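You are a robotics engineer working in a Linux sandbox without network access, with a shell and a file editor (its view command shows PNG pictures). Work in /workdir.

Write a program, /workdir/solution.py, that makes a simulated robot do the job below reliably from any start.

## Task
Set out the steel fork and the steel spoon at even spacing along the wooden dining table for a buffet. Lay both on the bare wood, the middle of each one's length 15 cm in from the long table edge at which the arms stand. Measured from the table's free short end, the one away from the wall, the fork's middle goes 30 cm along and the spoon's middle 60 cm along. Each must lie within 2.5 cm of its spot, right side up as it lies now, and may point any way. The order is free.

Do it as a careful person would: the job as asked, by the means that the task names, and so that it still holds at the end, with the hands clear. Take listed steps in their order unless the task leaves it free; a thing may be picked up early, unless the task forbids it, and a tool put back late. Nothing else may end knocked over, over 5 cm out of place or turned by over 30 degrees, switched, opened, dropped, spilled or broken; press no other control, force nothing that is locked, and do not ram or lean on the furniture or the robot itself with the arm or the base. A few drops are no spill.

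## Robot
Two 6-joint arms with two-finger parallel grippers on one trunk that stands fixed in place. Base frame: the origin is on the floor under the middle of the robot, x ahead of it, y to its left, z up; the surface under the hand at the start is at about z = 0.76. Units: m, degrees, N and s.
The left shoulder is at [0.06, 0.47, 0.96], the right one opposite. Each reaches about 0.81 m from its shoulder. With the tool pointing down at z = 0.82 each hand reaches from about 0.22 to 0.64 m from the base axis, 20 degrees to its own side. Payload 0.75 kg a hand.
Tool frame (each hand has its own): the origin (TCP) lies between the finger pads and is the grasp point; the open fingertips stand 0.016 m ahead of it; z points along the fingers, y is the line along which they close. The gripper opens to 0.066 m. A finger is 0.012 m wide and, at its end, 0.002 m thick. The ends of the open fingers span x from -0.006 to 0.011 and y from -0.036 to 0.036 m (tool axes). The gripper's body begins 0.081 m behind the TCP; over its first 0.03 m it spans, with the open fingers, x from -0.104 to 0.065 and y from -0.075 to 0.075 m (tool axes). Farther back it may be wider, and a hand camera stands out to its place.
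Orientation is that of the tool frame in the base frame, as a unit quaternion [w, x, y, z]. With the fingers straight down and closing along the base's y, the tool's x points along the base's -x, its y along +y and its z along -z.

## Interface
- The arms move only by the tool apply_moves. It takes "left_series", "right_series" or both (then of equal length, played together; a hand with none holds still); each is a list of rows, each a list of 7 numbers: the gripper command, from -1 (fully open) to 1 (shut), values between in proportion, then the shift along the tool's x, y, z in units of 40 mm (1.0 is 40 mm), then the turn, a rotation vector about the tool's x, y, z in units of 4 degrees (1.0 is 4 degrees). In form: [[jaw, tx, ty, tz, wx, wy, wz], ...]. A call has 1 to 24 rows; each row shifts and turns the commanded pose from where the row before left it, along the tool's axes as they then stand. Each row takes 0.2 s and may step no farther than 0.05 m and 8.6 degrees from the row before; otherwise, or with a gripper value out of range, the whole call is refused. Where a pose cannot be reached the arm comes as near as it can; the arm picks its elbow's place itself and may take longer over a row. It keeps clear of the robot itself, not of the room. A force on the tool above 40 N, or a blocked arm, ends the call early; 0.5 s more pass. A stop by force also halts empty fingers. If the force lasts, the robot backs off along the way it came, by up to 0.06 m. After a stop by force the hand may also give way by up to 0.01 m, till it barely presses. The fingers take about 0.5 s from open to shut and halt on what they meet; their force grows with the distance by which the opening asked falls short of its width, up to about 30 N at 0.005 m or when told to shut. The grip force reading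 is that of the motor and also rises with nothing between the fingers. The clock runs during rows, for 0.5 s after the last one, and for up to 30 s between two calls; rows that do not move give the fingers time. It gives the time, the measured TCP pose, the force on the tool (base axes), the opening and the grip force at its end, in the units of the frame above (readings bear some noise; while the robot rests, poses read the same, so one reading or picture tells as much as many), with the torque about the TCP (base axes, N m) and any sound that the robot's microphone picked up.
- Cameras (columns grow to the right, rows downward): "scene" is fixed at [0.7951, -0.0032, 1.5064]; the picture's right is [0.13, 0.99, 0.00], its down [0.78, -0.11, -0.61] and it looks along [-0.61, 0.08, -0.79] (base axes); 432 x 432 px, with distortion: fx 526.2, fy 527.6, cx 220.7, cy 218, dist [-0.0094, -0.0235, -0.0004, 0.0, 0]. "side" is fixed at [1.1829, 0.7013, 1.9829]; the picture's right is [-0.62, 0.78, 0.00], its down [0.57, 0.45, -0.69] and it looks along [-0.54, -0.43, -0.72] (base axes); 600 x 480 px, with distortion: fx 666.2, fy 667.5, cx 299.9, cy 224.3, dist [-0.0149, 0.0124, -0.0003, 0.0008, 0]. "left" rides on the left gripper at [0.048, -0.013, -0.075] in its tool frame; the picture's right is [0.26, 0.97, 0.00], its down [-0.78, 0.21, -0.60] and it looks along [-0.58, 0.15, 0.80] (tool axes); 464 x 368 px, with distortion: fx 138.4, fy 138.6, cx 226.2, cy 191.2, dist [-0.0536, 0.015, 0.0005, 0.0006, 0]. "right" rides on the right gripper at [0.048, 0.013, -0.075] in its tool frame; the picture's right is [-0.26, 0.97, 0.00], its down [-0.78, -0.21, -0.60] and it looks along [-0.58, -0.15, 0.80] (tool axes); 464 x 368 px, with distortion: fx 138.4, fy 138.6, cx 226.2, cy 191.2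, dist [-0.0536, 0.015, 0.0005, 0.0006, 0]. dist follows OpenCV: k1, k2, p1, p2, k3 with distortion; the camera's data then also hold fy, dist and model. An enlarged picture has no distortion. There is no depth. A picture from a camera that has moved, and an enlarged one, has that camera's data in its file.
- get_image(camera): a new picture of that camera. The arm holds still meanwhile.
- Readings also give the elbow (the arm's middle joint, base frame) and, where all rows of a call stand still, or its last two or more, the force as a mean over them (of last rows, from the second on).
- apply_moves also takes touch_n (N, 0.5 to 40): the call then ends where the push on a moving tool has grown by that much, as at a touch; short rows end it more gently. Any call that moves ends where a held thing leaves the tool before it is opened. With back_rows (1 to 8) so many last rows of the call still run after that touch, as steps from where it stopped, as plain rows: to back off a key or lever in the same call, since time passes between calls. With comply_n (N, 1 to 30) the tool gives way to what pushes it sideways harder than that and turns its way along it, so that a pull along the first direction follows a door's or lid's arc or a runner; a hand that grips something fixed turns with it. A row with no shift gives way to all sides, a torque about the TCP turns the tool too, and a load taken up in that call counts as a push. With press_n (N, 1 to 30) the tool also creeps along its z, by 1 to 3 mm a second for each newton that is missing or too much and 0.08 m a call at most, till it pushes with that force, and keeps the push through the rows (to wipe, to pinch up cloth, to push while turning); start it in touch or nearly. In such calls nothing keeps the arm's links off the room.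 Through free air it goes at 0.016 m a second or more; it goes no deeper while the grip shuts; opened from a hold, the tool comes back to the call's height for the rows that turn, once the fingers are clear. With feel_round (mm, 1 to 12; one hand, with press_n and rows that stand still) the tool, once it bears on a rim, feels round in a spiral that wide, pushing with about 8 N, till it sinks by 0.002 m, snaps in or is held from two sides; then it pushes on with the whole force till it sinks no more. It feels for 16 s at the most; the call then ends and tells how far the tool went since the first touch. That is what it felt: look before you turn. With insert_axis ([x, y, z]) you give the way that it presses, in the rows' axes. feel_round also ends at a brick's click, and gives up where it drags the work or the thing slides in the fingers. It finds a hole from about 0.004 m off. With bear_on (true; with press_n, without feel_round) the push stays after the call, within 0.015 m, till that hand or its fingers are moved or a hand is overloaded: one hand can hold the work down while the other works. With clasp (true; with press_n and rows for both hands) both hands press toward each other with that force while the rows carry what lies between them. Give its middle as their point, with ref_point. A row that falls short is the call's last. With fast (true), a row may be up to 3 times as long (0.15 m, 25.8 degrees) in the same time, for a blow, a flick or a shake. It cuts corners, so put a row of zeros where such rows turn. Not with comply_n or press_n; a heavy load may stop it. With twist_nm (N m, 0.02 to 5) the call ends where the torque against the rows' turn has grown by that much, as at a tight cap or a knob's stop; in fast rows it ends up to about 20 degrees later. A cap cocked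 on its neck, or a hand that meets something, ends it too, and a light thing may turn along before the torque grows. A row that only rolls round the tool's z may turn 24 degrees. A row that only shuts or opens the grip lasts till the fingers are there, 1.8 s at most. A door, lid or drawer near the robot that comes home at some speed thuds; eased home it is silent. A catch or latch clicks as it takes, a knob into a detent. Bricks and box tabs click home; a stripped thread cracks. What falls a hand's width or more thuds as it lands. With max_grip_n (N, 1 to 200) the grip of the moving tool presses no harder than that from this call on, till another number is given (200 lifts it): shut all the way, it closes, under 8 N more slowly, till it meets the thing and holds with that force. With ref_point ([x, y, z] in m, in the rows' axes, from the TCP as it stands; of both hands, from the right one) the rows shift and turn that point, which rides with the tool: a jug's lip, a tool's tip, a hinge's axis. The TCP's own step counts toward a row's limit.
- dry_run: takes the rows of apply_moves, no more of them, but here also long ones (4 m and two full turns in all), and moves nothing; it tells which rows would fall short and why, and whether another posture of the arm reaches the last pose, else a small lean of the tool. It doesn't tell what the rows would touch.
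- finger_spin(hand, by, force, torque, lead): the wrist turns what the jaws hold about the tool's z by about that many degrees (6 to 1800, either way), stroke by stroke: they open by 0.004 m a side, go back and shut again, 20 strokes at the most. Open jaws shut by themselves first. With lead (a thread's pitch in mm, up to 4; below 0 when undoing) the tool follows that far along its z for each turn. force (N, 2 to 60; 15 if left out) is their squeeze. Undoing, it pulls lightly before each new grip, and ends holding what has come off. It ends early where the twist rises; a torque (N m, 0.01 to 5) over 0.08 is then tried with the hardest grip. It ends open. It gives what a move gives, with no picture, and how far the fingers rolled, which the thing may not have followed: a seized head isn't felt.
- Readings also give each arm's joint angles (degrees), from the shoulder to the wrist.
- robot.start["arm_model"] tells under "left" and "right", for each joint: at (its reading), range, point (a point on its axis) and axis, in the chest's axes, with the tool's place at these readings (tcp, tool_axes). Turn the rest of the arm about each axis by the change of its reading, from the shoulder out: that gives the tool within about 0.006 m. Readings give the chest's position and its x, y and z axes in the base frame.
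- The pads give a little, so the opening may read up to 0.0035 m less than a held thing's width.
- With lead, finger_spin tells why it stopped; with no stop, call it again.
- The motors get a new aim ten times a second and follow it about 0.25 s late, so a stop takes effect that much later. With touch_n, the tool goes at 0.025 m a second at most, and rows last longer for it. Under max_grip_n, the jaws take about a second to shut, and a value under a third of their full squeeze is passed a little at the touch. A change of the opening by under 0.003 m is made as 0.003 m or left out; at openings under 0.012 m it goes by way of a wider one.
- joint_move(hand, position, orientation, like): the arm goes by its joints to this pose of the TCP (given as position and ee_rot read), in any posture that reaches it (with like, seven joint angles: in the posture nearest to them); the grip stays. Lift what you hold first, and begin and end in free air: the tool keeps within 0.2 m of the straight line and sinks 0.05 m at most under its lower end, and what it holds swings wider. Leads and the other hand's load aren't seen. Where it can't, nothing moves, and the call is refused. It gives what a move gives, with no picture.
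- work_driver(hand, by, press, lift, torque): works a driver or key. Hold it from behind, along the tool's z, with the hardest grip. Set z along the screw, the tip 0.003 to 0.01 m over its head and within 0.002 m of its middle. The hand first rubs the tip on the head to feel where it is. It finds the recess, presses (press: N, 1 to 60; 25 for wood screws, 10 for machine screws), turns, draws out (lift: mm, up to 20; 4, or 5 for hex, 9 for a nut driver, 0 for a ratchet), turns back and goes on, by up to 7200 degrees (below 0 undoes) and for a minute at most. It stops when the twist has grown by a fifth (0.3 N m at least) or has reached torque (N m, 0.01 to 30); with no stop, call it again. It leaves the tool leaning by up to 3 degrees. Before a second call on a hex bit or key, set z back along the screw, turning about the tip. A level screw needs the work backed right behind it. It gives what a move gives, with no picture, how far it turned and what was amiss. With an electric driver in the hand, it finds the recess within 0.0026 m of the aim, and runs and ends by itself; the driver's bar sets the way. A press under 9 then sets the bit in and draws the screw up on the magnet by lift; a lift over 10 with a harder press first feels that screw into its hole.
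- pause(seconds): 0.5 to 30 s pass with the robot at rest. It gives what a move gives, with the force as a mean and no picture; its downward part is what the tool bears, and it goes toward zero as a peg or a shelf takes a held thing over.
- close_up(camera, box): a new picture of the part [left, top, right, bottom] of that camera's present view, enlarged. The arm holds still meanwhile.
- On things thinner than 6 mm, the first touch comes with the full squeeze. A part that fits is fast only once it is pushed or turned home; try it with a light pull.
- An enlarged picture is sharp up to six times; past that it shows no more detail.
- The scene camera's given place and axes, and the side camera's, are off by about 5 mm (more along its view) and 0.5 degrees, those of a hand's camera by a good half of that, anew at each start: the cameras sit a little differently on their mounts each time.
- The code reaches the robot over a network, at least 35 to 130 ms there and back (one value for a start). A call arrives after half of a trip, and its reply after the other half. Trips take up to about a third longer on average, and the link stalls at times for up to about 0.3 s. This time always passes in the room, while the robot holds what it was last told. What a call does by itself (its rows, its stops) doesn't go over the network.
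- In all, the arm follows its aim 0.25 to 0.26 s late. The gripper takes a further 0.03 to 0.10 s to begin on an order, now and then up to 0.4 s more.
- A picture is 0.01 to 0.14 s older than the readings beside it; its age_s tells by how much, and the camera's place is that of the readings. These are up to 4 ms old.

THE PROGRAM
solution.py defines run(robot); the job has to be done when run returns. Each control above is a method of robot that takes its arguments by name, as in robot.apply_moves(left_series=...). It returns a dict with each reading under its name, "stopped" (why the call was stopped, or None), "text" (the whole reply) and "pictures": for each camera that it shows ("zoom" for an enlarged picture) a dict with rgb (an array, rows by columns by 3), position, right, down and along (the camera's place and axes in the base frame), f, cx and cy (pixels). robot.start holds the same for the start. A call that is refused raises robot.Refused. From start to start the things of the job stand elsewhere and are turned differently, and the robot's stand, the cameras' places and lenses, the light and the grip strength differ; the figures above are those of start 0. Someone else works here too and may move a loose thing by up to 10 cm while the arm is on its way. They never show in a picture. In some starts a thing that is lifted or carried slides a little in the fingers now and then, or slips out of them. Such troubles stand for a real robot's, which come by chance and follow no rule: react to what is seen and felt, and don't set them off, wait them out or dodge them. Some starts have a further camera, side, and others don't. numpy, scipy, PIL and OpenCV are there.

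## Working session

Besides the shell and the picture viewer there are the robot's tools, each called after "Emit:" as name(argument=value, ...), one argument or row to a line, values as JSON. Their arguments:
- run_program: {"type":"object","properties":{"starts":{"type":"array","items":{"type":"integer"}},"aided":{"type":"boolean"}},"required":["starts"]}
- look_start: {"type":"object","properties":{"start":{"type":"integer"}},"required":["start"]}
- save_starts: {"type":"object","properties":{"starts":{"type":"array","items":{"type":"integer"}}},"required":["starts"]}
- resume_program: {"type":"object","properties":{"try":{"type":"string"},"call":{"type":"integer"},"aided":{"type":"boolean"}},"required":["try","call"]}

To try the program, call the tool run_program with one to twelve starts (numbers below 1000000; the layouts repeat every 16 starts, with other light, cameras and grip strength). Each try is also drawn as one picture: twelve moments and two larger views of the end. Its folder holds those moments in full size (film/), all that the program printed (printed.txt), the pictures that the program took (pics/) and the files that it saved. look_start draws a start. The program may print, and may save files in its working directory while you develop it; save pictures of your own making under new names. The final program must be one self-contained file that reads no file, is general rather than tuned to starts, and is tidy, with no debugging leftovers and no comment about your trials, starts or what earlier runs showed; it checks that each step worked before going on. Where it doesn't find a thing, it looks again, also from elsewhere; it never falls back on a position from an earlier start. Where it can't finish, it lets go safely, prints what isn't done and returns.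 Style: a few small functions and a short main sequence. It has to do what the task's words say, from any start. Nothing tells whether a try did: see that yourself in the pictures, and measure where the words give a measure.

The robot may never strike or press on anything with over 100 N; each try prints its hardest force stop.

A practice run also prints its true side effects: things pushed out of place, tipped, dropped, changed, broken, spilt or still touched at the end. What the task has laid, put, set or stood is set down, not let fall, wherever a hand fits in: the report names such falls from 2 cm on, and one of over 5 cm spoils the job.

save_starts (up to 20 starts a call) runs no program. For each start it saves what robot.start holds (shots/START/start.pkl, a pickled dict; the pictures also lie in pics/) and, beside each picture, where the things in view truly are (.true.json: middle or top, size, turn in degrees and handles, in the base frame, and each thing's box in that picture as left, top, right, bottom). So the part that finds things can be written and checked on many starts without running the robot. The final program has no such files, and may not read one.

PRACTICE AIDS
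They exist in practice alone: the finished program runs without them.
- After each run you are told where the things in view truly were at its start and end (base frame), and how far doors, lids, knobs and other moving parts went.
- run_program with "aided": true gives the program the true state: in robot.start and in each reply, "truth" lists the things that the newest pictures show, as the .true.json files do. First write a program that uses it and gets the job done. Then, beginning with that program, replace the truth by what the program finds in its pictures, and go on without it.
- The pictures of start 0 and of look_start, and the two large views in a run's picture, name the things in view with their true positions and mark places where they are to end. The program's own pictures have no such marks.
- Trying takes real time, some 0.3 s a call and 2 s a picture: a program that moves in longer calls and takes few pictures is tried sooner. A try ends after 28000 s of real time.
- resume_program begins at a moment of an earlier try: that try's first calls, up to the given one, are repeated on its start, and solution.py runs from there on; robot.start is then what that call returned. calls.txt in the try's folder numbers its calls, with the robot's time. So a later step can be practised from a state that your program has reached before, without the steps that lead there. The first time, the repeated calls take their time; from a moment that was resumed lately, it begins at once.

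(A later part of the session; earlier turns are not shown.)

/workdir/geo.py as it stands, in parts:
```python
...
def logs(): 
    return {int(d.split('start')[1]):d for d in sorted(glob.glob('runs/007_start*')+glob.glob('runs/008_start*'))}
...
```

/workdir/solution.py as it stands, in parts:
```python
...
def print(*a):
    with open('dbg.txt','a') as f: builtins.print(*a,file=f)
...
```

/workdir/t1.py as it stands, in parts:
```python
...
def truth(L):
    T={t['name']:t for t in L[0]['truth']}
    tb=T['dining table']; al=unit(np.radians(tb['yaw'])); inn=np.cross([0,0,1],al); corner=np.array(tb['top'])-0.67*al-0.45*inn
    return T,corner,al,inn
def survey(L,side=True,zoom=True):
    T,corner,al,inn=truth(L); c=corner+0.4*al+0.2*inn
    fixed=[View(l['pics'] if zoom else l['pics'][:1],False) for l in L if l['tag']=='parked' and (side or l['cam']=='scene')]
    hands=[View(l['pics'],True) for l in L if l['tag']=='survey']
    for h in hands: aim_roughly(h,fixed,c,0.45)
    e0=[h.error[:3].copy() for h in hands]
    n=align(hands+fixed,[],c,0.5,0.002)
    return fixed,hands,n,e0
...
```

```bash
cd /workdir && ls && cat solution.py && cat perc.py
```

```text
c.txt
geo.py
m_left.png
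m_right.png
m_scene.png
m_side.png
mont.py
perc.py
pics
runs
shots
solution.py
start0
summ.py
t1.py
t2.py
t3.py
t4.py
t5.py
t6.py
tab.py
v.png
import numpy as np, pickle, time
from scipy.spatial.transform import Rotation as Rot
Z=0.76
LOG=[]
UP=np.array([0,0,1.])
def unit(a): return np.array([np.cos(a),np.sin(a),0])
def down(yaw,lean=0): return Rot.from_euler('z',yaw)*Rot.from_euler('y',np.pi-lean)
class Arm:
    def __init__(s,robot,h):
        s.robot,s.h,s.r=robot,h,robot.start; s.jaw=-1; s.p,s.R=s.read()
        s.sh=np.array(robot.start['arm_model'][h]['point'][1])+robot.start['chest position']
    def read(s):
        q=s.r[s.h+'_ee_rot']; return np.array(s.r[s.h+'_position']), Rot.from_quat([q[1],q[2],q[3],q[0]])
    def show(s,tag):
        p,R=s.read(); r=s.r;h=s.h
        print(h,tag,'t',r['t'],p,'err',np.round((p-s.p)*1000),np.round((R*s.R.inv()).as_rotvec(degrees=True),1),'F',r[h+'_ft_force'],'w',r[h+'_grip_width'],r[h+'_gripper_force'],(r['stopped'] or '')[:300])
    def move(s,p,R=None,jaw=None,step=0.03,tag='',**kw):
        R=s.R if R is None else R
        if jaw is not None: s.jaw=jaw
        p=np.array(p); d=p-s.p; w=(s.R.inv()*R).as_rotvec()
        n=int(max(1,np.ceil(np.linalg.norm(d)/step),np.ceil(np.degrees(np.linalg.norm(w))/7)))
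        rows=[[s.jaw,*((s.R*Rot.from_rotvec(w*i/n)).inv().apply(d/n)/0.04),*(np.degrees(w)/n/4)] for i in range(n)]
        for k in range(0,n,24):
            s.r=s.robot.apply_moves(**{s.h+'_series':[[float(v) for v in r] for r in rows[k:k+24]]},**kw)
            if s.r['stopped']: break
        s.p,s.R=s.read() if s.r['stopped'] else (p,R)
        s.show(tag)
    def land(s,p):
        s.move(p+0.002*UP,step=0.006,tag='land'); zs=[s.read()[0][2]]
        for i in range(12):
            s.move(s.p-0.003*UP,tag='probe'); zs.append(s.read()[0][2])
            if i and zs[-3]-zs[-1]<0.0015 and zs[-1]-s.p[2]>0.005: break
        s.move(s.p+0.005*UP,tag='ease')
    def stretch(s,p,R): return np.linalg.norm(p-R.apply([0,0,0.2])-s.sh)
    def lean(s,p,lim=0.585):
        d=np.array(p)-s.sh; r=np.hypot(d[0],d[1]); rad=np.array([d[0],d[1],0])/r
        for a in np.radians(np.arange(0,45,0.5)):
            if np.hypot(r-0.2*np.sin(a),d[2]+0.2*np.cos(a))<=lim: break
        return Rot.from_rotvec(np.cross(rad,[0,0,1])*a)
    def look(s,tag,c=None,boxes=()):
        c=c or s.h
        r=s.robot.get_image(camera=c); pics=[r['pictures'][c]]
        for b in boxes: pics.append(s.robot.close_up(camera=c,box=b)['pictures']['zoom'])
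        LOG.append(dict(tag=tag,cam=c,pics=pics,truth=r.get('truth'),hand=s.h,read=s.r[s.h+'_position'],rot=s.r[s.h+'_ee_rot'],cmd=(s.p,s.R.as_matrix())))
        T.update({t['name']:t for t in r['truth']})
        return r
T={}
import builtins
def print(*a):
    with open('dbg.txt','a') as f: builtins.print(*a,file=f)
def run(robot):
    T.update({t['name']:t for t in robot.start['truth']})
    for c,p in robot.start['pictures'].items(): LOG.append(dict(tag='start',cam=c,pics=[p],truth=robot.start['truth']))
    tb=T['dining table']; al=unit(np.radians(tb['yaw'])); inn=np.cross([0,0,1],al); corner=np.array(tb['top'])-0.67*al-0.45*inn
    arms=[Arm(robot,'left'),Arm(robot,'right')]
    ya=np.arctan2(inn[1],inn[0])
    def best(*ps): return min(arms,key=lambda a:max(np.linalg.norm((p-a.sh)[:2]) for p in ps))
    def park(a):
        a.move([0.30,a.sh[1]*0.9,1.1],down(0),jaw=-1,tag='park',step=0.04)
    for a in arms: park(a)
    for c in ('scene','side'):
        if c in robot.start['pictures']:
            h,w=robot.start['pictures'][c]['rgb'].shape[:2]
            arms[0].look('parked',c,[[x,y,x+w//2,y+h//2] for x in (0,w//2) for y in (0,h//2)])
    for s_ in (0.2,0.55):
        p=corner+s_*al+0.13*inn+[0,0,0.34]
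        a=best(p); a.move(p,a.lean(p)*down(ya+np.radians(-15 if a.h=='left' else 15)),tag='survey'); a.look('survey',boxes=[[20,0,240,175],[224,0,444,175]])
        if s_==0.2 and best(corner+0.55*al+0.13*inn) is not a: park(a)
    park(a)
    HB=[[110,0,350,200]]
    for name,s_ in (('fork',0.3),('spoon',0.6)):
      goal=corner+s_*al+0.15*inn
      for att in range(4):
        c=np.array(T[name]['centre']); c[2]=Z
        if np.linalg.norm(c-goal)<0.015: break
        a=best(c,goal)
        for hgt in (0.14,0.045,0.045):
            c=np.array(T[name]['centre']); c[2]=Z
            az=np.arctan2(*(c-a.sh)[1::-1]); yaw=np.radians(T[name]['yaw']); yaw=az+(yaw-az+np.pi/2)%np.pi-np.pi/2
            p=c+[0,0,hgt+0.016]; a.move(p,a.lean(p)*down(yaw),jaw=-1,tag='hover'); r=a.look('hover%.3f '%hgt+name,boxes=HB); print(T[name])
            if hgt<0.1 and np.linalg.norm((np.array(T[name]['centre'])-c)[:2])<0.01: break
        c=np.array(T[name]['centre']); c[2]=Z
        L=a.lean(c+[0,0,0.016],0.595); side=abs(L.as_rotvec()@unit(yaw)); print('lean',np.degrees(L.magnitude()),'side',np.degrees(side))
        if side>np.radians(4):
            out=unit(yaw+np.pi/2); out*=np.sign(out@(c-a.sh)); yo=np.arctan2(out[1],out[0])
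            p=c+0.035*out+0.016*UP
            ln=next(l for l in np.radians(np.arange(0,50)) if a.stretch(p,down(yo,l))<0.58); R=down(yo,ln); tip=R.apply([0.011*(ln>0),0,0.016]); print('rake lean',np.degrees(ln))
            p=c+0.03*out-tip
            a.move(p+0.04*UP,R,jaw=-0.6,tag='over'); a.look('rake '+name,boxes=HB); a.land(p)
            a.move(a.p-0.11*out,step=0.008,tag='rake'); a.look('raked'); print(T[name])
            a.move(a.p+0.01*out+0.08*UP,tag='up'); a.look('raked'); print(T[name]); continue
        R=L*down(yaw)
        tip=R.apply([0,0,0.016])
        a.move(c-tip+[0,0,0.02],R,jaw=-0.1,tag='low')
        a.land(c-tip)
        a.move(a.p,jaw=1,tag='shut')
        if a.r['stopped']: a.move(a.p,tag='shut')
        a.move(c-tip+[0,0,0.045],step=0.015,tag='lift'); r=a.look('lift '+name); print(T[name])
        if a.r[a.h+'_grip_width']>0.002:
            a.move(goal-tip+[0,0,0.03],step=0.02,tag='carry'); r=a.look('carry '+name); print(T[name])
            if not a.r['stopped']: a.land(goal-tip); a.move(a.p+0.002*UP,tag='ease')
        a.move(a.p,jaw=0,tag='open')
        p=a.p+[0,0,0.16]; a.move(p,a.lean(p)*down(yaw),tag='rise'); a.move(a.p,jaw=-1); r=a.look('after '+name,boxes=HB); print('goal',goal,T[name])
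      park(a)
    for c in ('scene','side'):
        if c in robot.start['pictures']: arms[0].look('end',c)
    pickle.dump(LOG,open('log.pkl','wb'))
import itertools

import cv2
import numpy as np
from scipy.optimize import least_squares, minimize
from scipy.ndimage import map_coordinates, gaussian_filter1d
from collections import namedtuple
from scipy.spatial.transform import Rotation as Rot

TABLE_Z = 0.76
UP = np.array([0.0, 0.0, 1.0])


def unit(angle):
    return np.array([np.cos(angle), np.sin(angle), 0.0])


def lattice(centre, half, cell, yaw=0.0):
    """Points of a square grid on the table top; its first index runs along yaw."""
    steps = np.arange(-round(half / cell), round(half / cell) + 1) * cell
    middle = np.array([centre[0], centre[1], TABLE_Z])
    return middle + steps[:, None, None] * unit(yaw) + steps[None, :, None] * unit(yaw + np.pi / 2)


def blur(values, mask, sigma):
    """Gaussian mean over the masked cells only."""
    weight = mask.astype(np.float32)
    return cv2.GaussianBlur(values * weight, (0, 0), sigma) / (cv2.GaussianBlur(weight, (0, 0), sigma) + 1e-6)


def morph(mask, operation, radius):
    size = 2 * max(1, round(radius)) + 1
    disc = cv2.getStructuringElement(cv2.MORPH_ELLIPSE, (size, size))
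    return cv2.morphologyEx(mask.astype(np.uint8), operation, disc) > 0


def colours(picture, rays):
    """The picture's colour along each ray from its camera, and which rays it shows."""
    local = (rays @ np.array([picture["right"], picture["down"], picture["along"]]).T).astype(np.float32)
    depth = np.maximum(local[..., 2], 1e-3)
    x, y = local[..., 0] / depth, local[..., 1] / depth
    k1, k2, p1, p2, k3 = picture.get("dist", np.zeros(5))
    r2 = np.minimum(x * x + y * y, 9.0)
    gain = 1 + r2 * (k1 + r2 * (k2 + r2 * k3))
    u = (x * gain + 2 * p1 * x * y + p2 * (r2 + 2 * x * x)) * picture["f"] + picture["cx"]
    v = (y * gain + p1 * (r2 + 2 * y * y) + 2 * p2 * x * y) * picture.get("fy", picture["f"]) + picture["cy"]
    rows, columns = picture["rgb"].shape[:2]
    shown = (r2 < 5) & (u > 1) & (u < columns - 2) & (v > 1) & (v < rows - 2)
    rgb = cv2.remap(picture["rgb"], u.astype(np.float32), v.astype(np.float32), cv2.INTER_LINEAR)
    return rgb.astype(np.float32), shown


def warmth(rgb):
    """How orange a colour is: high on the table's wood, lower on the floor, low on steel."""
    red, green, blue = np.moveaxis(np.log(rgb + 6), -1, 0)
    return red + green - 2 * blue


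def wood_level(rgb):
    """The warmth of the wood in a picture, which follows the camera's colour cast."""
    lit = rgb[rgb[..., 0] > 90].astype(np.float32)
    return np.clip(np.percentile(warmth(lit), 90), 1.4, 2.0) if len(lit) else 1.6


def rim(rgb, shown, level, cell):
    """Gradient of warmth (as a complex number) where the table top borders on the floor."""
    share, lit = warmth(rgb) / level, shown & (rgb[..., 0] > 55)
    top = morph(lit & (share > 0.72) & (rgb[..., 0] > 90), cv2.MORPH_CLOSE, 0.025 / cell)
    floor = morph(lit & ~top & (share > 0.36), cv2.MORPH_OPEN, 0.004 / cell)
    border = morph(top, cv2.MORPH_DILATE, 0.012 / cell) & morph(floor, cv2.MORPH_DILATE, 0.012 / cell)
    along_x, along_y = np.gradient(cv2.GaussianBlur(share, (0, 0), 1.0))
    return (along_x + 1j * along_y) * border, morph(lit, cv2.MORPH_ERODE, 2)


def steel(rgb, shown, level, cell):
    """How much each cell looks like steel (0 to 1) against the wood round it, and where the top is seen."""
    tone = warmth(rgb)
    wood = morph(shown & (tone > 0.55 * level) & (rgb[..., 0] > 75), cv2.MORPH_OPEN, 0.003 / cell)
    coded = np.clip(np.where(wood, tone, blur(tone, wood, 0.02 / cell)) * 100, 0, 255).astype(np.uint8)
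    around = cv2.medianBlur(coded, 2 * round(0.025 / cell) + 1) / 100
    top = shown & morph(wood, cv2.MORPH_CLOSE, 0.025 / cell)
    return np.clip((1 - tone / np.maximum(around, 0.5) - 0.05) / 0.35, 0, 1).astype(np.float32), top


def grain(rgb, shown, level, cell, scale):
    """Texture of the wood at the given scale (m), free of shading, and where it is valid."""
    wood = morph(shown & (rgb[..., 0] > 75) & (warmth(rgb) > 0.85), cv2.MORPH_ERODE, 0.004 / cell)
    light = np.log(rgb[..., 1] + rgb[..., 2] + 12)
    detail = blur(light, wood, scale / cell) - blur(light, wood, 4 * scale / cell)
    return detail / np.sqrt(blur(detail ** 2, wood, 8 * scale / cell) + 1e-5), wood


class View:
    """The pictures that one camera took from one place, and the correction of its stated pose."""

    def __init__(self, pictures, on_hand):
        self.pictures = pictures
        self.levels = [wood_level(picture["rgb"]) for picture in pictures]
        self.stated = np.array(pictures[0]["position"])
        self.error = np.zeros(6)  # rotation vector and shift
        self.spread = np.repeat([np.radians(4.0), 0.005] if on_hand else [np.radians(0.4), 0.005], 3)

    @property
    def place(self):
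        return self.stated + self.error[3:]

    def rays(self, points):
        return (points - self.place) @ Rot.from_rotvec(self.error[:3]).as_matrix()

    def hits(self, rays, error):
        """Where the rays meet the table top under a trial correction."""
        start, rays = self.stated + error[3:], rays @ Rot.from_rotvec(error[:3]).as_matrix().T
        return start[:2] + rays[:, :2] * ((TABLE_Z - start[2]) / rays[:, 2:])

    def chart(self, points, feature, *arguments):
        """A feature on a grid of table points; enlarged pictures overlay the plain one."""
        rays = self.rays(points)
        values, valid = 0, False
        for picture, level in zip(self.pictures, self.levels):
            new, known = feature(*colours(picture, rays), level, *arguments)
            values, valid = np.where(known, new, values), valid | known
        return values, valid


def aim_roughly(view, references, centre, half):
    """Search all small turns of the camera for the one at which its grain fits the references."""
    height = view.place[2] - TABLE_Z
    cell = 0.004
    scale = max(0.003, 0.012 * height)
    points = lattice(centre, half, cell)
    charts = [other.chart(points, grain, cell, scale) for other in references]
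    known = sum(v for v, _ in charts) / np.sqrt(np.maximum(1, sum(m.astype(int) for _, m in charts)))
    known = np.pad(known, 1)
    values, valid = view.chart(points, grain, cell, scale)
    chosen = np.flatnonzero(valid)
    chosen = chosen[::max(1, len(chosen) // 2500)]
    rays, values = view.rays(points.reshape(-1, 3)[chosen]), values.ravel()[chosen]
    def fit(turn):
        cells = np.rint((view.hits(rays, np.r_[turn, view.error[3:]]) - points[0, 0, :2]) / cell) + 1
        cells = np.clip(cells, 0, len(known) - 1).astype(int)
        return known[cells[:, 0], cells[:, 1]] @ values
    turns = np.radians(list(itertools.product(np.arange(-9, 9.1, 1.2), repeat=3)))
    sc=np.array([fit(t) for t in turns])
    view.error[:3] = turns[sc.argmax()]
    far=np.linalg.norm(turns-turns[sc.argmax()],axis=1)>np.radians(4)
    view.dbg=(round(sc.max()/max(1,len(values)),2),round(sc[far].max()/max(1,len(values)),2))


def match_patches(first, second, reach):
    """Cells at which patches of one grain chart are found again in another."""
    (a, a_valid), (b, b_valid) = first, second
    size, pairs = 14, []
    cover = cv2.blur((a_valid & b_valid).astype(np.float32), (2 * size + 1, 2 * size + 1))
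    far = size + reach
    for i, j in itertools.product(range(far, len(a) - far, size), repeat=2):
        if cover[i, j] < 0.8:
            continue
        score = cv2.matchTemplate(b[i - far:i + far + 1, j - far:j + far + 1],
                                  a[i - size:i + size + 1, j - size:j + size + 1], cv2.TM_CCOEFF_NORMED)
        p, q = np.unravel_index(score.argmax(), score.shape)
        if score[p, q] > 0.5 and 0 < p < 2 * reach and 0 < q < 2 * reach:
            fine = [(s[0] - s[2]) / (2 * (s[0] - 2 * s[1] + s[2]) - 1e-9)
                    for s in (score[p - 1:p + 2, q], score[p, q - 1:q + 2])]
            pairs.append([(i, j), (i + p - reach + fine[0], j + q - reach + fine[1])])
    return np.array(pairs).reshape(-1, 2, 2)


def align(views, references, centre, half, cell):
    """Correct the views' poses so that all agree on the wood's grain; count the agreeing patches."""
    points = lattice(centre, half, cell)
    charts = {view: view.chart(points, grain, cell, cell) for view in references}
    for reach in (12, 5):
        charts.update({view: view.chart(points, grain, cell, cell) for view in views})
        links = []
        for a, b in [*itertools.combinations(views, 2), *itertools.product(views, references)]:
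            found = points[0, 0] + np.pad(match_patches(charts[a], charts[b], reach) * cell, ((0, 0), (0, 0), (0, 1)))
            links.append((a, a.rays(found[:, 0]), b, b.rays(found[:, 1])))

        def gaps(errors):
            trial = dict(zip(views, errors.reshape(-1, 6)))
            return np.concatenate([(a.hits(ra, trial[a]) - b.hits(rb, trial.get(b, b.error)))
                                   / (1 + trial[a][5] / (a.stated[2] - TABLE_Z)) for a, ra, b, rb in links])

        errors, spread = np.ravel([v.error for v in views]), np.ravel([v.spread for v in views])
        for width in (8, 4, 2, 1, 1):
            weight = 1 / np.sqrt(1 + (np.linalg.norm(gaps(errors), axis=1, keepdims=True) / (width * cell)) ** 2)
            errors = least_squares(lambda e: np.r_[(gaps(e) * weight).ravel() / cell, e / spread], errors, x_scale=spread).x
        for view, error in zip(views, errors.reshape(-1, 6)):
            view.error = error
    g=np.linalg.norm(gaps(errors), axis=1)
    views[0].dbg2=[len(l[1]) for l in links]
    return int((g < cell).sum()),len(g)


Edge = namedtuple("Edge", "length yaw offset")
Item = namedtuple("Item", "score middle yaw")


def best_edge(points, slopes, yaws, cell, lowest=-np.inf):
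    """The straight line with the most rim along it; yaw is the direction of its normal into the table."""
    best = Edge(0, 0, 0)
    for yaw in yaws:
        across = slopes * np.exp(-1j * yaw)
        offsets = points @ unit(yaw)
        bins = np.arange(max(lowest, -1.5), 1.5, cell / 2)
        votes = np.histogram(offsets, bins, weights=np.maximum(0, across.real - abs(across.imag)))[0]
        votes = gaussian_filter1d(votes, 2) * cell * 30
        best = max(best, Edge(votes.max(), yaw, bins[votes.argmax()] + cell / 4))
    return best


def find_table(views, cell, yaws):
    """The long edge before the robot and the short end beyond which the floor is seen."""
    points = lattice((0.5, 0), 1.1, cell)
    slopes = sum(view.chart(points, rim, cell)[0] for view in views)
    points, slopes = points[slopes != 0], slopes[slopes != 0]
    near = best_edge(points, slopes, yaws, cell, lowest=0.05)
    inward = points @ unit(near.yaw) - near.offset
    beside = (inward > 0) & (inward < 0.5)
    end = best_edge(points[beside], slopes[beside], near.yaw + np.pi / 2 * np.array([-1, 1]), cell)
    return near, end


OUTLINES = {  # stations from the handle's end to the tip, and the half width at each (m)
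    "fork": ([-0.095, 0.017, 0.036, 0.048, 0.095], [0.008, 0.0035, 0.004, 0.012, 0.012]),
    "spoon": ([-0.093, 0.012, 0.035, 0.04, 0.05, 0.064, 0.078, 0.088, 0.093],
              [0.0075, 0.0035, 0.004, 0.011, 0.016, 0.018, 0.016, 0.01, 0.002]),
}


def stencil(name, yaw, cell):
    """Weights that compare the inside of a utensil's outline with a narrow band round it."""
    points = lattice((0, 0), 0.11, cell, -yaw)
    inside = abs(points[..., 1]) < np.interp(points[..., 0], *OUTLINES[name], left=0, right=0)
    band = morph(inside, cv2.MORPH_DILATE, 0.007 / cell) & ~inside
    return (inside / inside.sum() - band / band.sum()).astype(np.float32)


def fit_outline(name, chart, origin, cell, start):
    """Slide and turn an outline to its best fit near start = (x, y, yaw)."""
    weights = stencil(name, 0, 0.001)
    local, weights = lattice((0, 0), 0.11, 0.001)[weights != 0], weights[weights != 0]

    def misfit(pose):
        spots = pose[:2] + local[:, :1] * unit(pose[2])[:2] + local[:, 1:2] * unit(pose[2] + np.pi / 2)[:2]
        return -map_coordinates(chart, ((spots - origin[:2]) / cell).T, order=1) @ weights

    simplex = start + np.vstack([np.zeros(3), np.diag([0.004, 0.004, 0.04])])
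    found = minimize(misfit, start, method="Nelder-Mead", options=dict(initial_simplex=simplex, xatol=3e-4, fatol=1e-3))
    return Item(-found.fun, np.array([*found.x[:2], TABLE_Z]), found.x[2])


def find_items(view, centre, half, cell=0.002):
    points = lattice(centre, half + 0.11, cell)
    chart = view.chart(points, steel, cell)[0].astype(np.float32)
    yaws = np.radians(np.arange(0, 360, 6))
    best, turn = -1, 0
    for name, yaw in itertools.product(OUTLINES, yaws):
        score = cv2.matchTemplate(chart, stencil(name, yaw, cell), cv2.TM_CCORR)
        turn, best = np.where(score > best, yaw, turn), np.maximum(score, best)
    middles, out = lattice(centre, half, cell), []
    for _ in range(4):
        i = np.unravel_index(best.argmax(), best.shape)
        fits = {name: fit_outline(name, chart, points[0, 0], cell, np.r_[middles[i][:2], turn[i]]) for name in OUTLINES}
        out.append(fits)
        away = middles - middles[i]
        best[(abs(away @ unit(turn[i])) < 0.17) & (abs(away @ unit(turn[i] + np.pi / 2)) < 0.02) | (np.linalg.norm(away,axis=2)<0.05)] = -1
    return out
```

```bash
cd /workdir && cat geo.py t1.py t4.py t6.py summ.py mont.py; ls runs | head -80; ls shots; nproc
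```

```text
import numpy as np, cv2, pickle
Z=0.76
def axes(p): return np.array([p['right'],p['down'],p['along']],float)
def project(p,P):
    c=(P-np.asarray(p['position']))@axes(p).T
    z=np.maximum(c[...,2],1e-3); x=c[...,0]/z; y=c[...,1]/z
    k1,k2,p1,p2,k3=p.get('dist',np.zeros(5)); r=x*x+y*y; g=1+r*(k1+r*(k2+r*k3))
    u=(x*g+2*p1*x*y+p2*(r+2*x*x))*p['f']+p['cx']; v=(y*g+p1*(r+2*y*y)+2*p2*x*y)*p.get('fy',p['f'])+p['cy']
    h,w=p['rgb'].shape[:2]
    ok=(c[...,2]>0.01)&(r<1.6*((w/2/p['f'])**2+(h/2/p['f'])**2)+(0 if 'dist' in p else 100))&(u>=0)&(u<=w-1)&(v>=0)&(v<=h-1)
    return u,v,ok
def ortho(p,x0,x1,y0,y1,res):
    X,Y=np.meshgrid(np.arange(x0,x1,res),np.arange(y0,y1,res),indexing='ij')
    u,v,ok=project(p,np.dstack([X,Y,np.full_like(X,Z)]))
    im=cv2.remap(p['rgb'],u.astype('f4'),v.astype('f4'),cv2.INTER_LINEAR); im[~ok]=0
    return im
import glob
def logs(): 
    return {int(d.split('start')[1]):d for d in sorted(glob.glob('runs/007_start*')+glob.glob('runs/008_start*'))}
def comp(pics,*a):
    im=None
    for p in pics:
        o=ortho(p,*a)
        if im is None: im=o
        else: m=o.any(2); im[m]=o[m]
    return im
from perc import *
from geo import logs
import pickle,time,sys
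np.set_printoptions(precision=1,suppress=True,linewidth=200)
def truth(L):
    T={t['name']:t for t in L[0]['truth']}
    tb=T['dining table']; al=unit(np.radians(tb['yaw'])); inn=np.cross([0,0,1],al); corner=np.array(tb['top'])-0.67*al-0.45*inn
    return T,corner,al,inn
def survey(L,side=True,zoom=True):
    T,corner,al,inn=truth(L); c=corner+0.4*al+0.2*inn
    fixed=[View(l['pics'] if zoom else l['pics'][:1],False) for l in L if l['tag']=='parked' and (side or l['cam']=='scene')]
    hands=[View(l['pics'],True) for l in L if l['tag']=='survey']
    for h in hands: aim_roughly(h,fixed,c,0.45)
    e0=[h.error[:3].copy() for h in hands]
    n=align(hands+fixed,[],c,0.5,0.002)
    return fixed,hands,n,e0
if __name__=='__main__':
  for n,d in logs().items():
    L=pickle.load(open(d+'/log.pkl','rb'))
    for side,zoom in ((True,True),(False,False)):
        t=time.time(); fixed,hands,k,e0=survey(L,side,zoom)
        print(n,k,hands[0].dbg2,[h.dbg for h in hands],'%.1fs'%(time.time()-t),*[(np.degrees(e),np.degrees(h.error[:3]),h.error[3:]*1000) for h,e in zip(hands,e0)][:1],np.degrees(fixed[0].error[:3]),fixed[0].error[3:]*1000)
from t1 import *
import json
def err(near,end,corner,al,inn):
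    c=near.offset*unit(near.yaw)+end.offset*unit(end.yaw)
    return np.array([(c+s*unit(end.yaw)+0.15*unit(near.yaw)-corner-s*al-0.15*inn)[:2]*1000 for s in (0.3,0.6)]).ravel()
if __name__=='__main__':
  if sys.argv[1]=='c':
    for n in range(32):
        s=pickle.load(open(f'shots/{n}/start.pkl','rb'))
        T,corner,al,inn=truth([dict(truth=json.load(open(f'shots/{n}/pics/000_scene.true.json'))['things'])])
        out=[]
        for cams in (['scene'],['scene','left','right']):
            t=time.time(); near,end=find_table([View([s['pictures'][c]],False) for c in cams],0.006,np.radians(np.arange(-75,76,1.5)))
            out+=['%.2f %.2f'%(near.length,end.length),err(near,end,corner,al,inn).round()]
        print(n,*out,'%.1f'%(time.time()-t))
  else:
    for n,d in logs().items():
        L=pickle.load(open(d+'/log.pkl','rb')); T,corner,al,inn=truth(L); out=[]
        for side,zoom in ((True,True),(False,False)):
            fixed,hands,k,e0=survey(L,side,zoom); t=time.time()
            near,end=find_table(hands,0.003,np.arctan2(inn[1],inn[0])+np.radians(np.arange(-10,10,0.2)))
            out+=['%.2f %.2f'%(near.length,end.length),err(near,end,corner,al,inn).round()]
        print(n,*out,'%.1f'%(time.time()-t))
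from t1 import *
import json,os
def judge(out,T,shift=0):
    res=[]
    used=set()
    for name in ('fork','spoon'):
        if name not in T: continue
        c=np.array(T[name]['centre']); k=min(range(len(out)),key=lambda k:np.linalg.norm((out[k][name].middle-c)[:2]))
        f=out[k][name]; o=out[k]['fork' if name=='spoon' else 'spoon']; d=np.linalg.norm((f.middle-c)[:2])
        if d<0.04: used.add(k); res.append((name,f.score,f.score-o.score,d*1000,(np.degrees(f.yaw)-T[name]['yaw']+180)%360-180))
        else: res.append((name,0,0,0,0))
    false=max([max(f.score for f in out[k].values()) for k in range(len(out)) if k not in used])
    return res,false
if __name__=='__main__':
  cv2.setNumThreads(1)
  rows=[]
  if sys.argv[1]=='s':
    for n in sorted(int(x) for x in os.listdir('shots')):
        s=pickle.load(open(f'shots/{n}/start.pkl','rb'))
        T,corner,al,inn=truth([dict(truth=json.load(open(f'shots/{n}/pics/000_scene.true.json'))['things'])])
        res,false=judge(find_items(View([s['pictures']['scene']],False),corner+0.45*al+0.2*inn,0.35),T)
        rows+=[(n,'scene',false)+r for r in res]
  else:
    for n,d in logs().items():
        L=pickle.load(open(d+'/log.pkl','rb')); T,corner,al,inn=truth(L); fixed,hands,k,e0=survey(L)
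        for l in L:
            if l['tag'].startswith(('hover','after')):
                name=l['tag'].split()[1]; t={t['name']:t for t in l['truth'] if t['name']==name}; c=np.array(t[name]['centre'])
                v=View(l['pics'],True); aim_roughly(v,fixed+hands,c,0.25); k=align([v],fixed+hands,c,0.25,0.002)
                res,false=judge(find_items(v,c,0.15),t)
                rows+=[(n,l['tag']+str(k),0)+r for r in res]
  for name in ('fork','spoon'):
    R=[r for r in rows if r[3]==name]; A=np.array([(r[2],)+r[4:] for r in R])
    print(name,len(R),'false/score/margin/err/yaw'); print(np.array2string(np.percentile(A,[0,10,50,90,100],axis=0).T,precision=2))
    for r in R:
        if r[4]<0.5 or r[5]<0.03 or r[2]>0.35 or abs(r[7])>5 or (sys.argv[1]=='h' and r[6]>9): print('  ',r[0],r[1],np.array2string(np.array((r[2],)+r[4:]),precision=2))
import sys,re
for d in sys.argv[1:]:
    print('==',d)
    for l in open(d+'/dbg.txt'):
        l=l.rstrip()
        if not l: continue
        l=re.sub(r"'size.*'yaw'",'yaw',l)
        if 'stopped' in l or re.search(r'^\w+ (shut|ease|rake|lift|carry|open) ',l) or l.startswith(('{','goal','lean','rake')): print(l[:330])
import pickle,sys,cv2,numpy as np
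def mont(ims,cols):
    h=max(i.shape[0] for i in ims); w=max(i.shape[1] for i in ims)
    rows=(len(ims)+cols-1)//cols
    M=np.zeros((rows*h,cols*w,3),np.uint8)
    for k,i in enumerate(ims): M[k//cols*h:k//cols*h+i.shape[0],k%cols*w:k%cols*w+i.shape[1]]=i
    return M
if __name__=='__main__':
  for cam in ('scene','side','left','right'):
    ims=[]
    for n in range(16):
        s=pickle.load(open(f'shots/{n}/start.pkl','rb'))
        if cam in s['pictures']:
            im=s['pictures'][cam]['rgb'][:,:,::-1].copy()
            cv2.putText(im,str(n),(5,25),0,0.9,(0,255,0),2); ims.append(im)
    cv2.imwrite(f'm_{cam}.png',mont(ims,4))
002_start0
003_start5
005_start0
005_start5
006_start5
006_start9
007_start18
007_start19
007_start5
008_start32
008_start33
008_start36
008_start38
008_start39
008_start40
008_start41
008_start42
008_start43
008_start44
008_start45
008_start46
0
1
10
1000
10009
11
11010
12
12011
13
13012
14
14013
15
15014
16
16015
17
18
19
2
20
2001
21
22
23
24
25
26
27
28
29
3
30
3002
31
37
4
4003
5
5004
53
6
6005
69
7
7006
8
8007
9
9008
2
```

```bash
cd /workdir && cat > t7.py <<'EOF'
from t1 import *
import pickle
# cache aligned surveys
out={}
for n,d in logs().items():
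    L=pickle.load(open(d+'/log.pkl','rb'))
    fixed,hands,k,e0=survey(L)
    out[n]=dict(fixed=fixed,hands=hands,truth=truth(L))
    print(n,k)
pickle.dump(out,open('surv.pkl','wb'))
EOF
time python3 t7.py; python3 - <<'EOF'
import pickle,json
for n in range(16):
    T={t['name']:t for t in json.load(open(f'/workdir/shots/{n}/pics/000_scene.true.json'))['things']}
    print(n,[ (k,T[k]['centre'][:2],T[k]['yaw']) for k in ('fork','spoon') if k in T], list(T))
EOF
```

```text
18 (1260, 1493)
19 (1553, 1829)
5 (1322, 1711)
32 (1278, 1616)
33 (1119, 1424)
36 (1034, 1319)
38 (1279, 1594)
39 (1380, 1689)
40 (1130, 1427)
41 (828, 1083)
42 (1142, 1374)
43 (1584, 1938)
44 (1145, 1381)
45 (938, 1204)
46 (1004, 1207)
0 [('fork', [0.485, 0.207], -90.0), ('spoon', [0.361, -0.038], 0.0)] ['fork', 'dining table', 'spoon', 'coaster', 'place mat']
1 [('fork', [0.514, 0.186], -90.0), ('spoon', [0.371, -0.028], 0.0)] ['fork', 'dining table', 'spoon', 'coaster', 'place mat']
2 [('fork', [0.478, 0.099], -90.0), ('spoon', [0.467, -0.041], 0.0)] ['fork', 'dining table', 'spoon', 'coaster']
3 [('fork', [0.504, 0.168], -90.0), ('spoon', [0.443, -0.056], 0.0)] ['fork', 'dining table', 'spoon', 'coaster']
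4 [('fork', [0.469, 0.179], -90.0), ('spoon', [0.421, -0.07], 0.0)] ['fork', 'dining table', 'spoon']
5 [('fork', [0.597, 0.806], -45.0), ('spoon', [0.549, 0.604], 45.0)] ['fork', 'dining table', 'spoon']
6 [('fork', [0.504, 0.159], -90.0), ('spoon', [0.423, -0.101], 0.0)] ['fork', 'dining table', 'spoon', 'coaster', 'place mat']
7 [('fork', [0.507, 0.19], -90.0), ('spoon', [0.454, -0.033], 0.0)] ['fork', 'dining table', 'spoon']
8 [('fork', [0.443, 0.162], -90.0), ('spoon', [0.311, -0.102], 0.0)] ['fork', 'dining table', 'spoon', 'coaster']
9 [('fork', [0.492, 0.051], -90.0), ('spoon', [0.34, 0.013], 0.0)] ['fork', 'dining table', 'spoon', 'place mat']
10 [('fork', [0.418, 0.215], -90.0), ('spoon', [0.305, -0.049], 0.0)] ['fork', 'dining table', 'spoon', 'coaster', 'place mat']
11 [('fork', [0.531, 0.226], -90.0), ('spoon', [0.439, -0.019], 0.0)] ['fork', 'dining table', 'spoon']
12 [('fork', [0.414, 0.251], -90.0), ('spoon', [0.328, -0.005], 0.0)] ['fork', 'dining table', 'spoon', 'coaster', 'place mat']
13 [('fork', [0.481, 0.151], -90.0), ('spoon', [0.335, -0.049], 0.0)] ['fork', 'dining table', 'spoon']
14 [('fork', [0.483, 0.143], -90.0), ('spoon', [0.396, -0.006], 0.0)] ['fork', 'dining table', 'spoon', 'coaster', 'place mat']
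15 [('fork', [0.483, 0.112], -90.0), ('spoon', [0.41, -0.019], 0.0)] ['fork', 'dining table', 'spoon', 'coaster']
real	0m35.223s
user	0m40.534s
sys	0m1.232s
```

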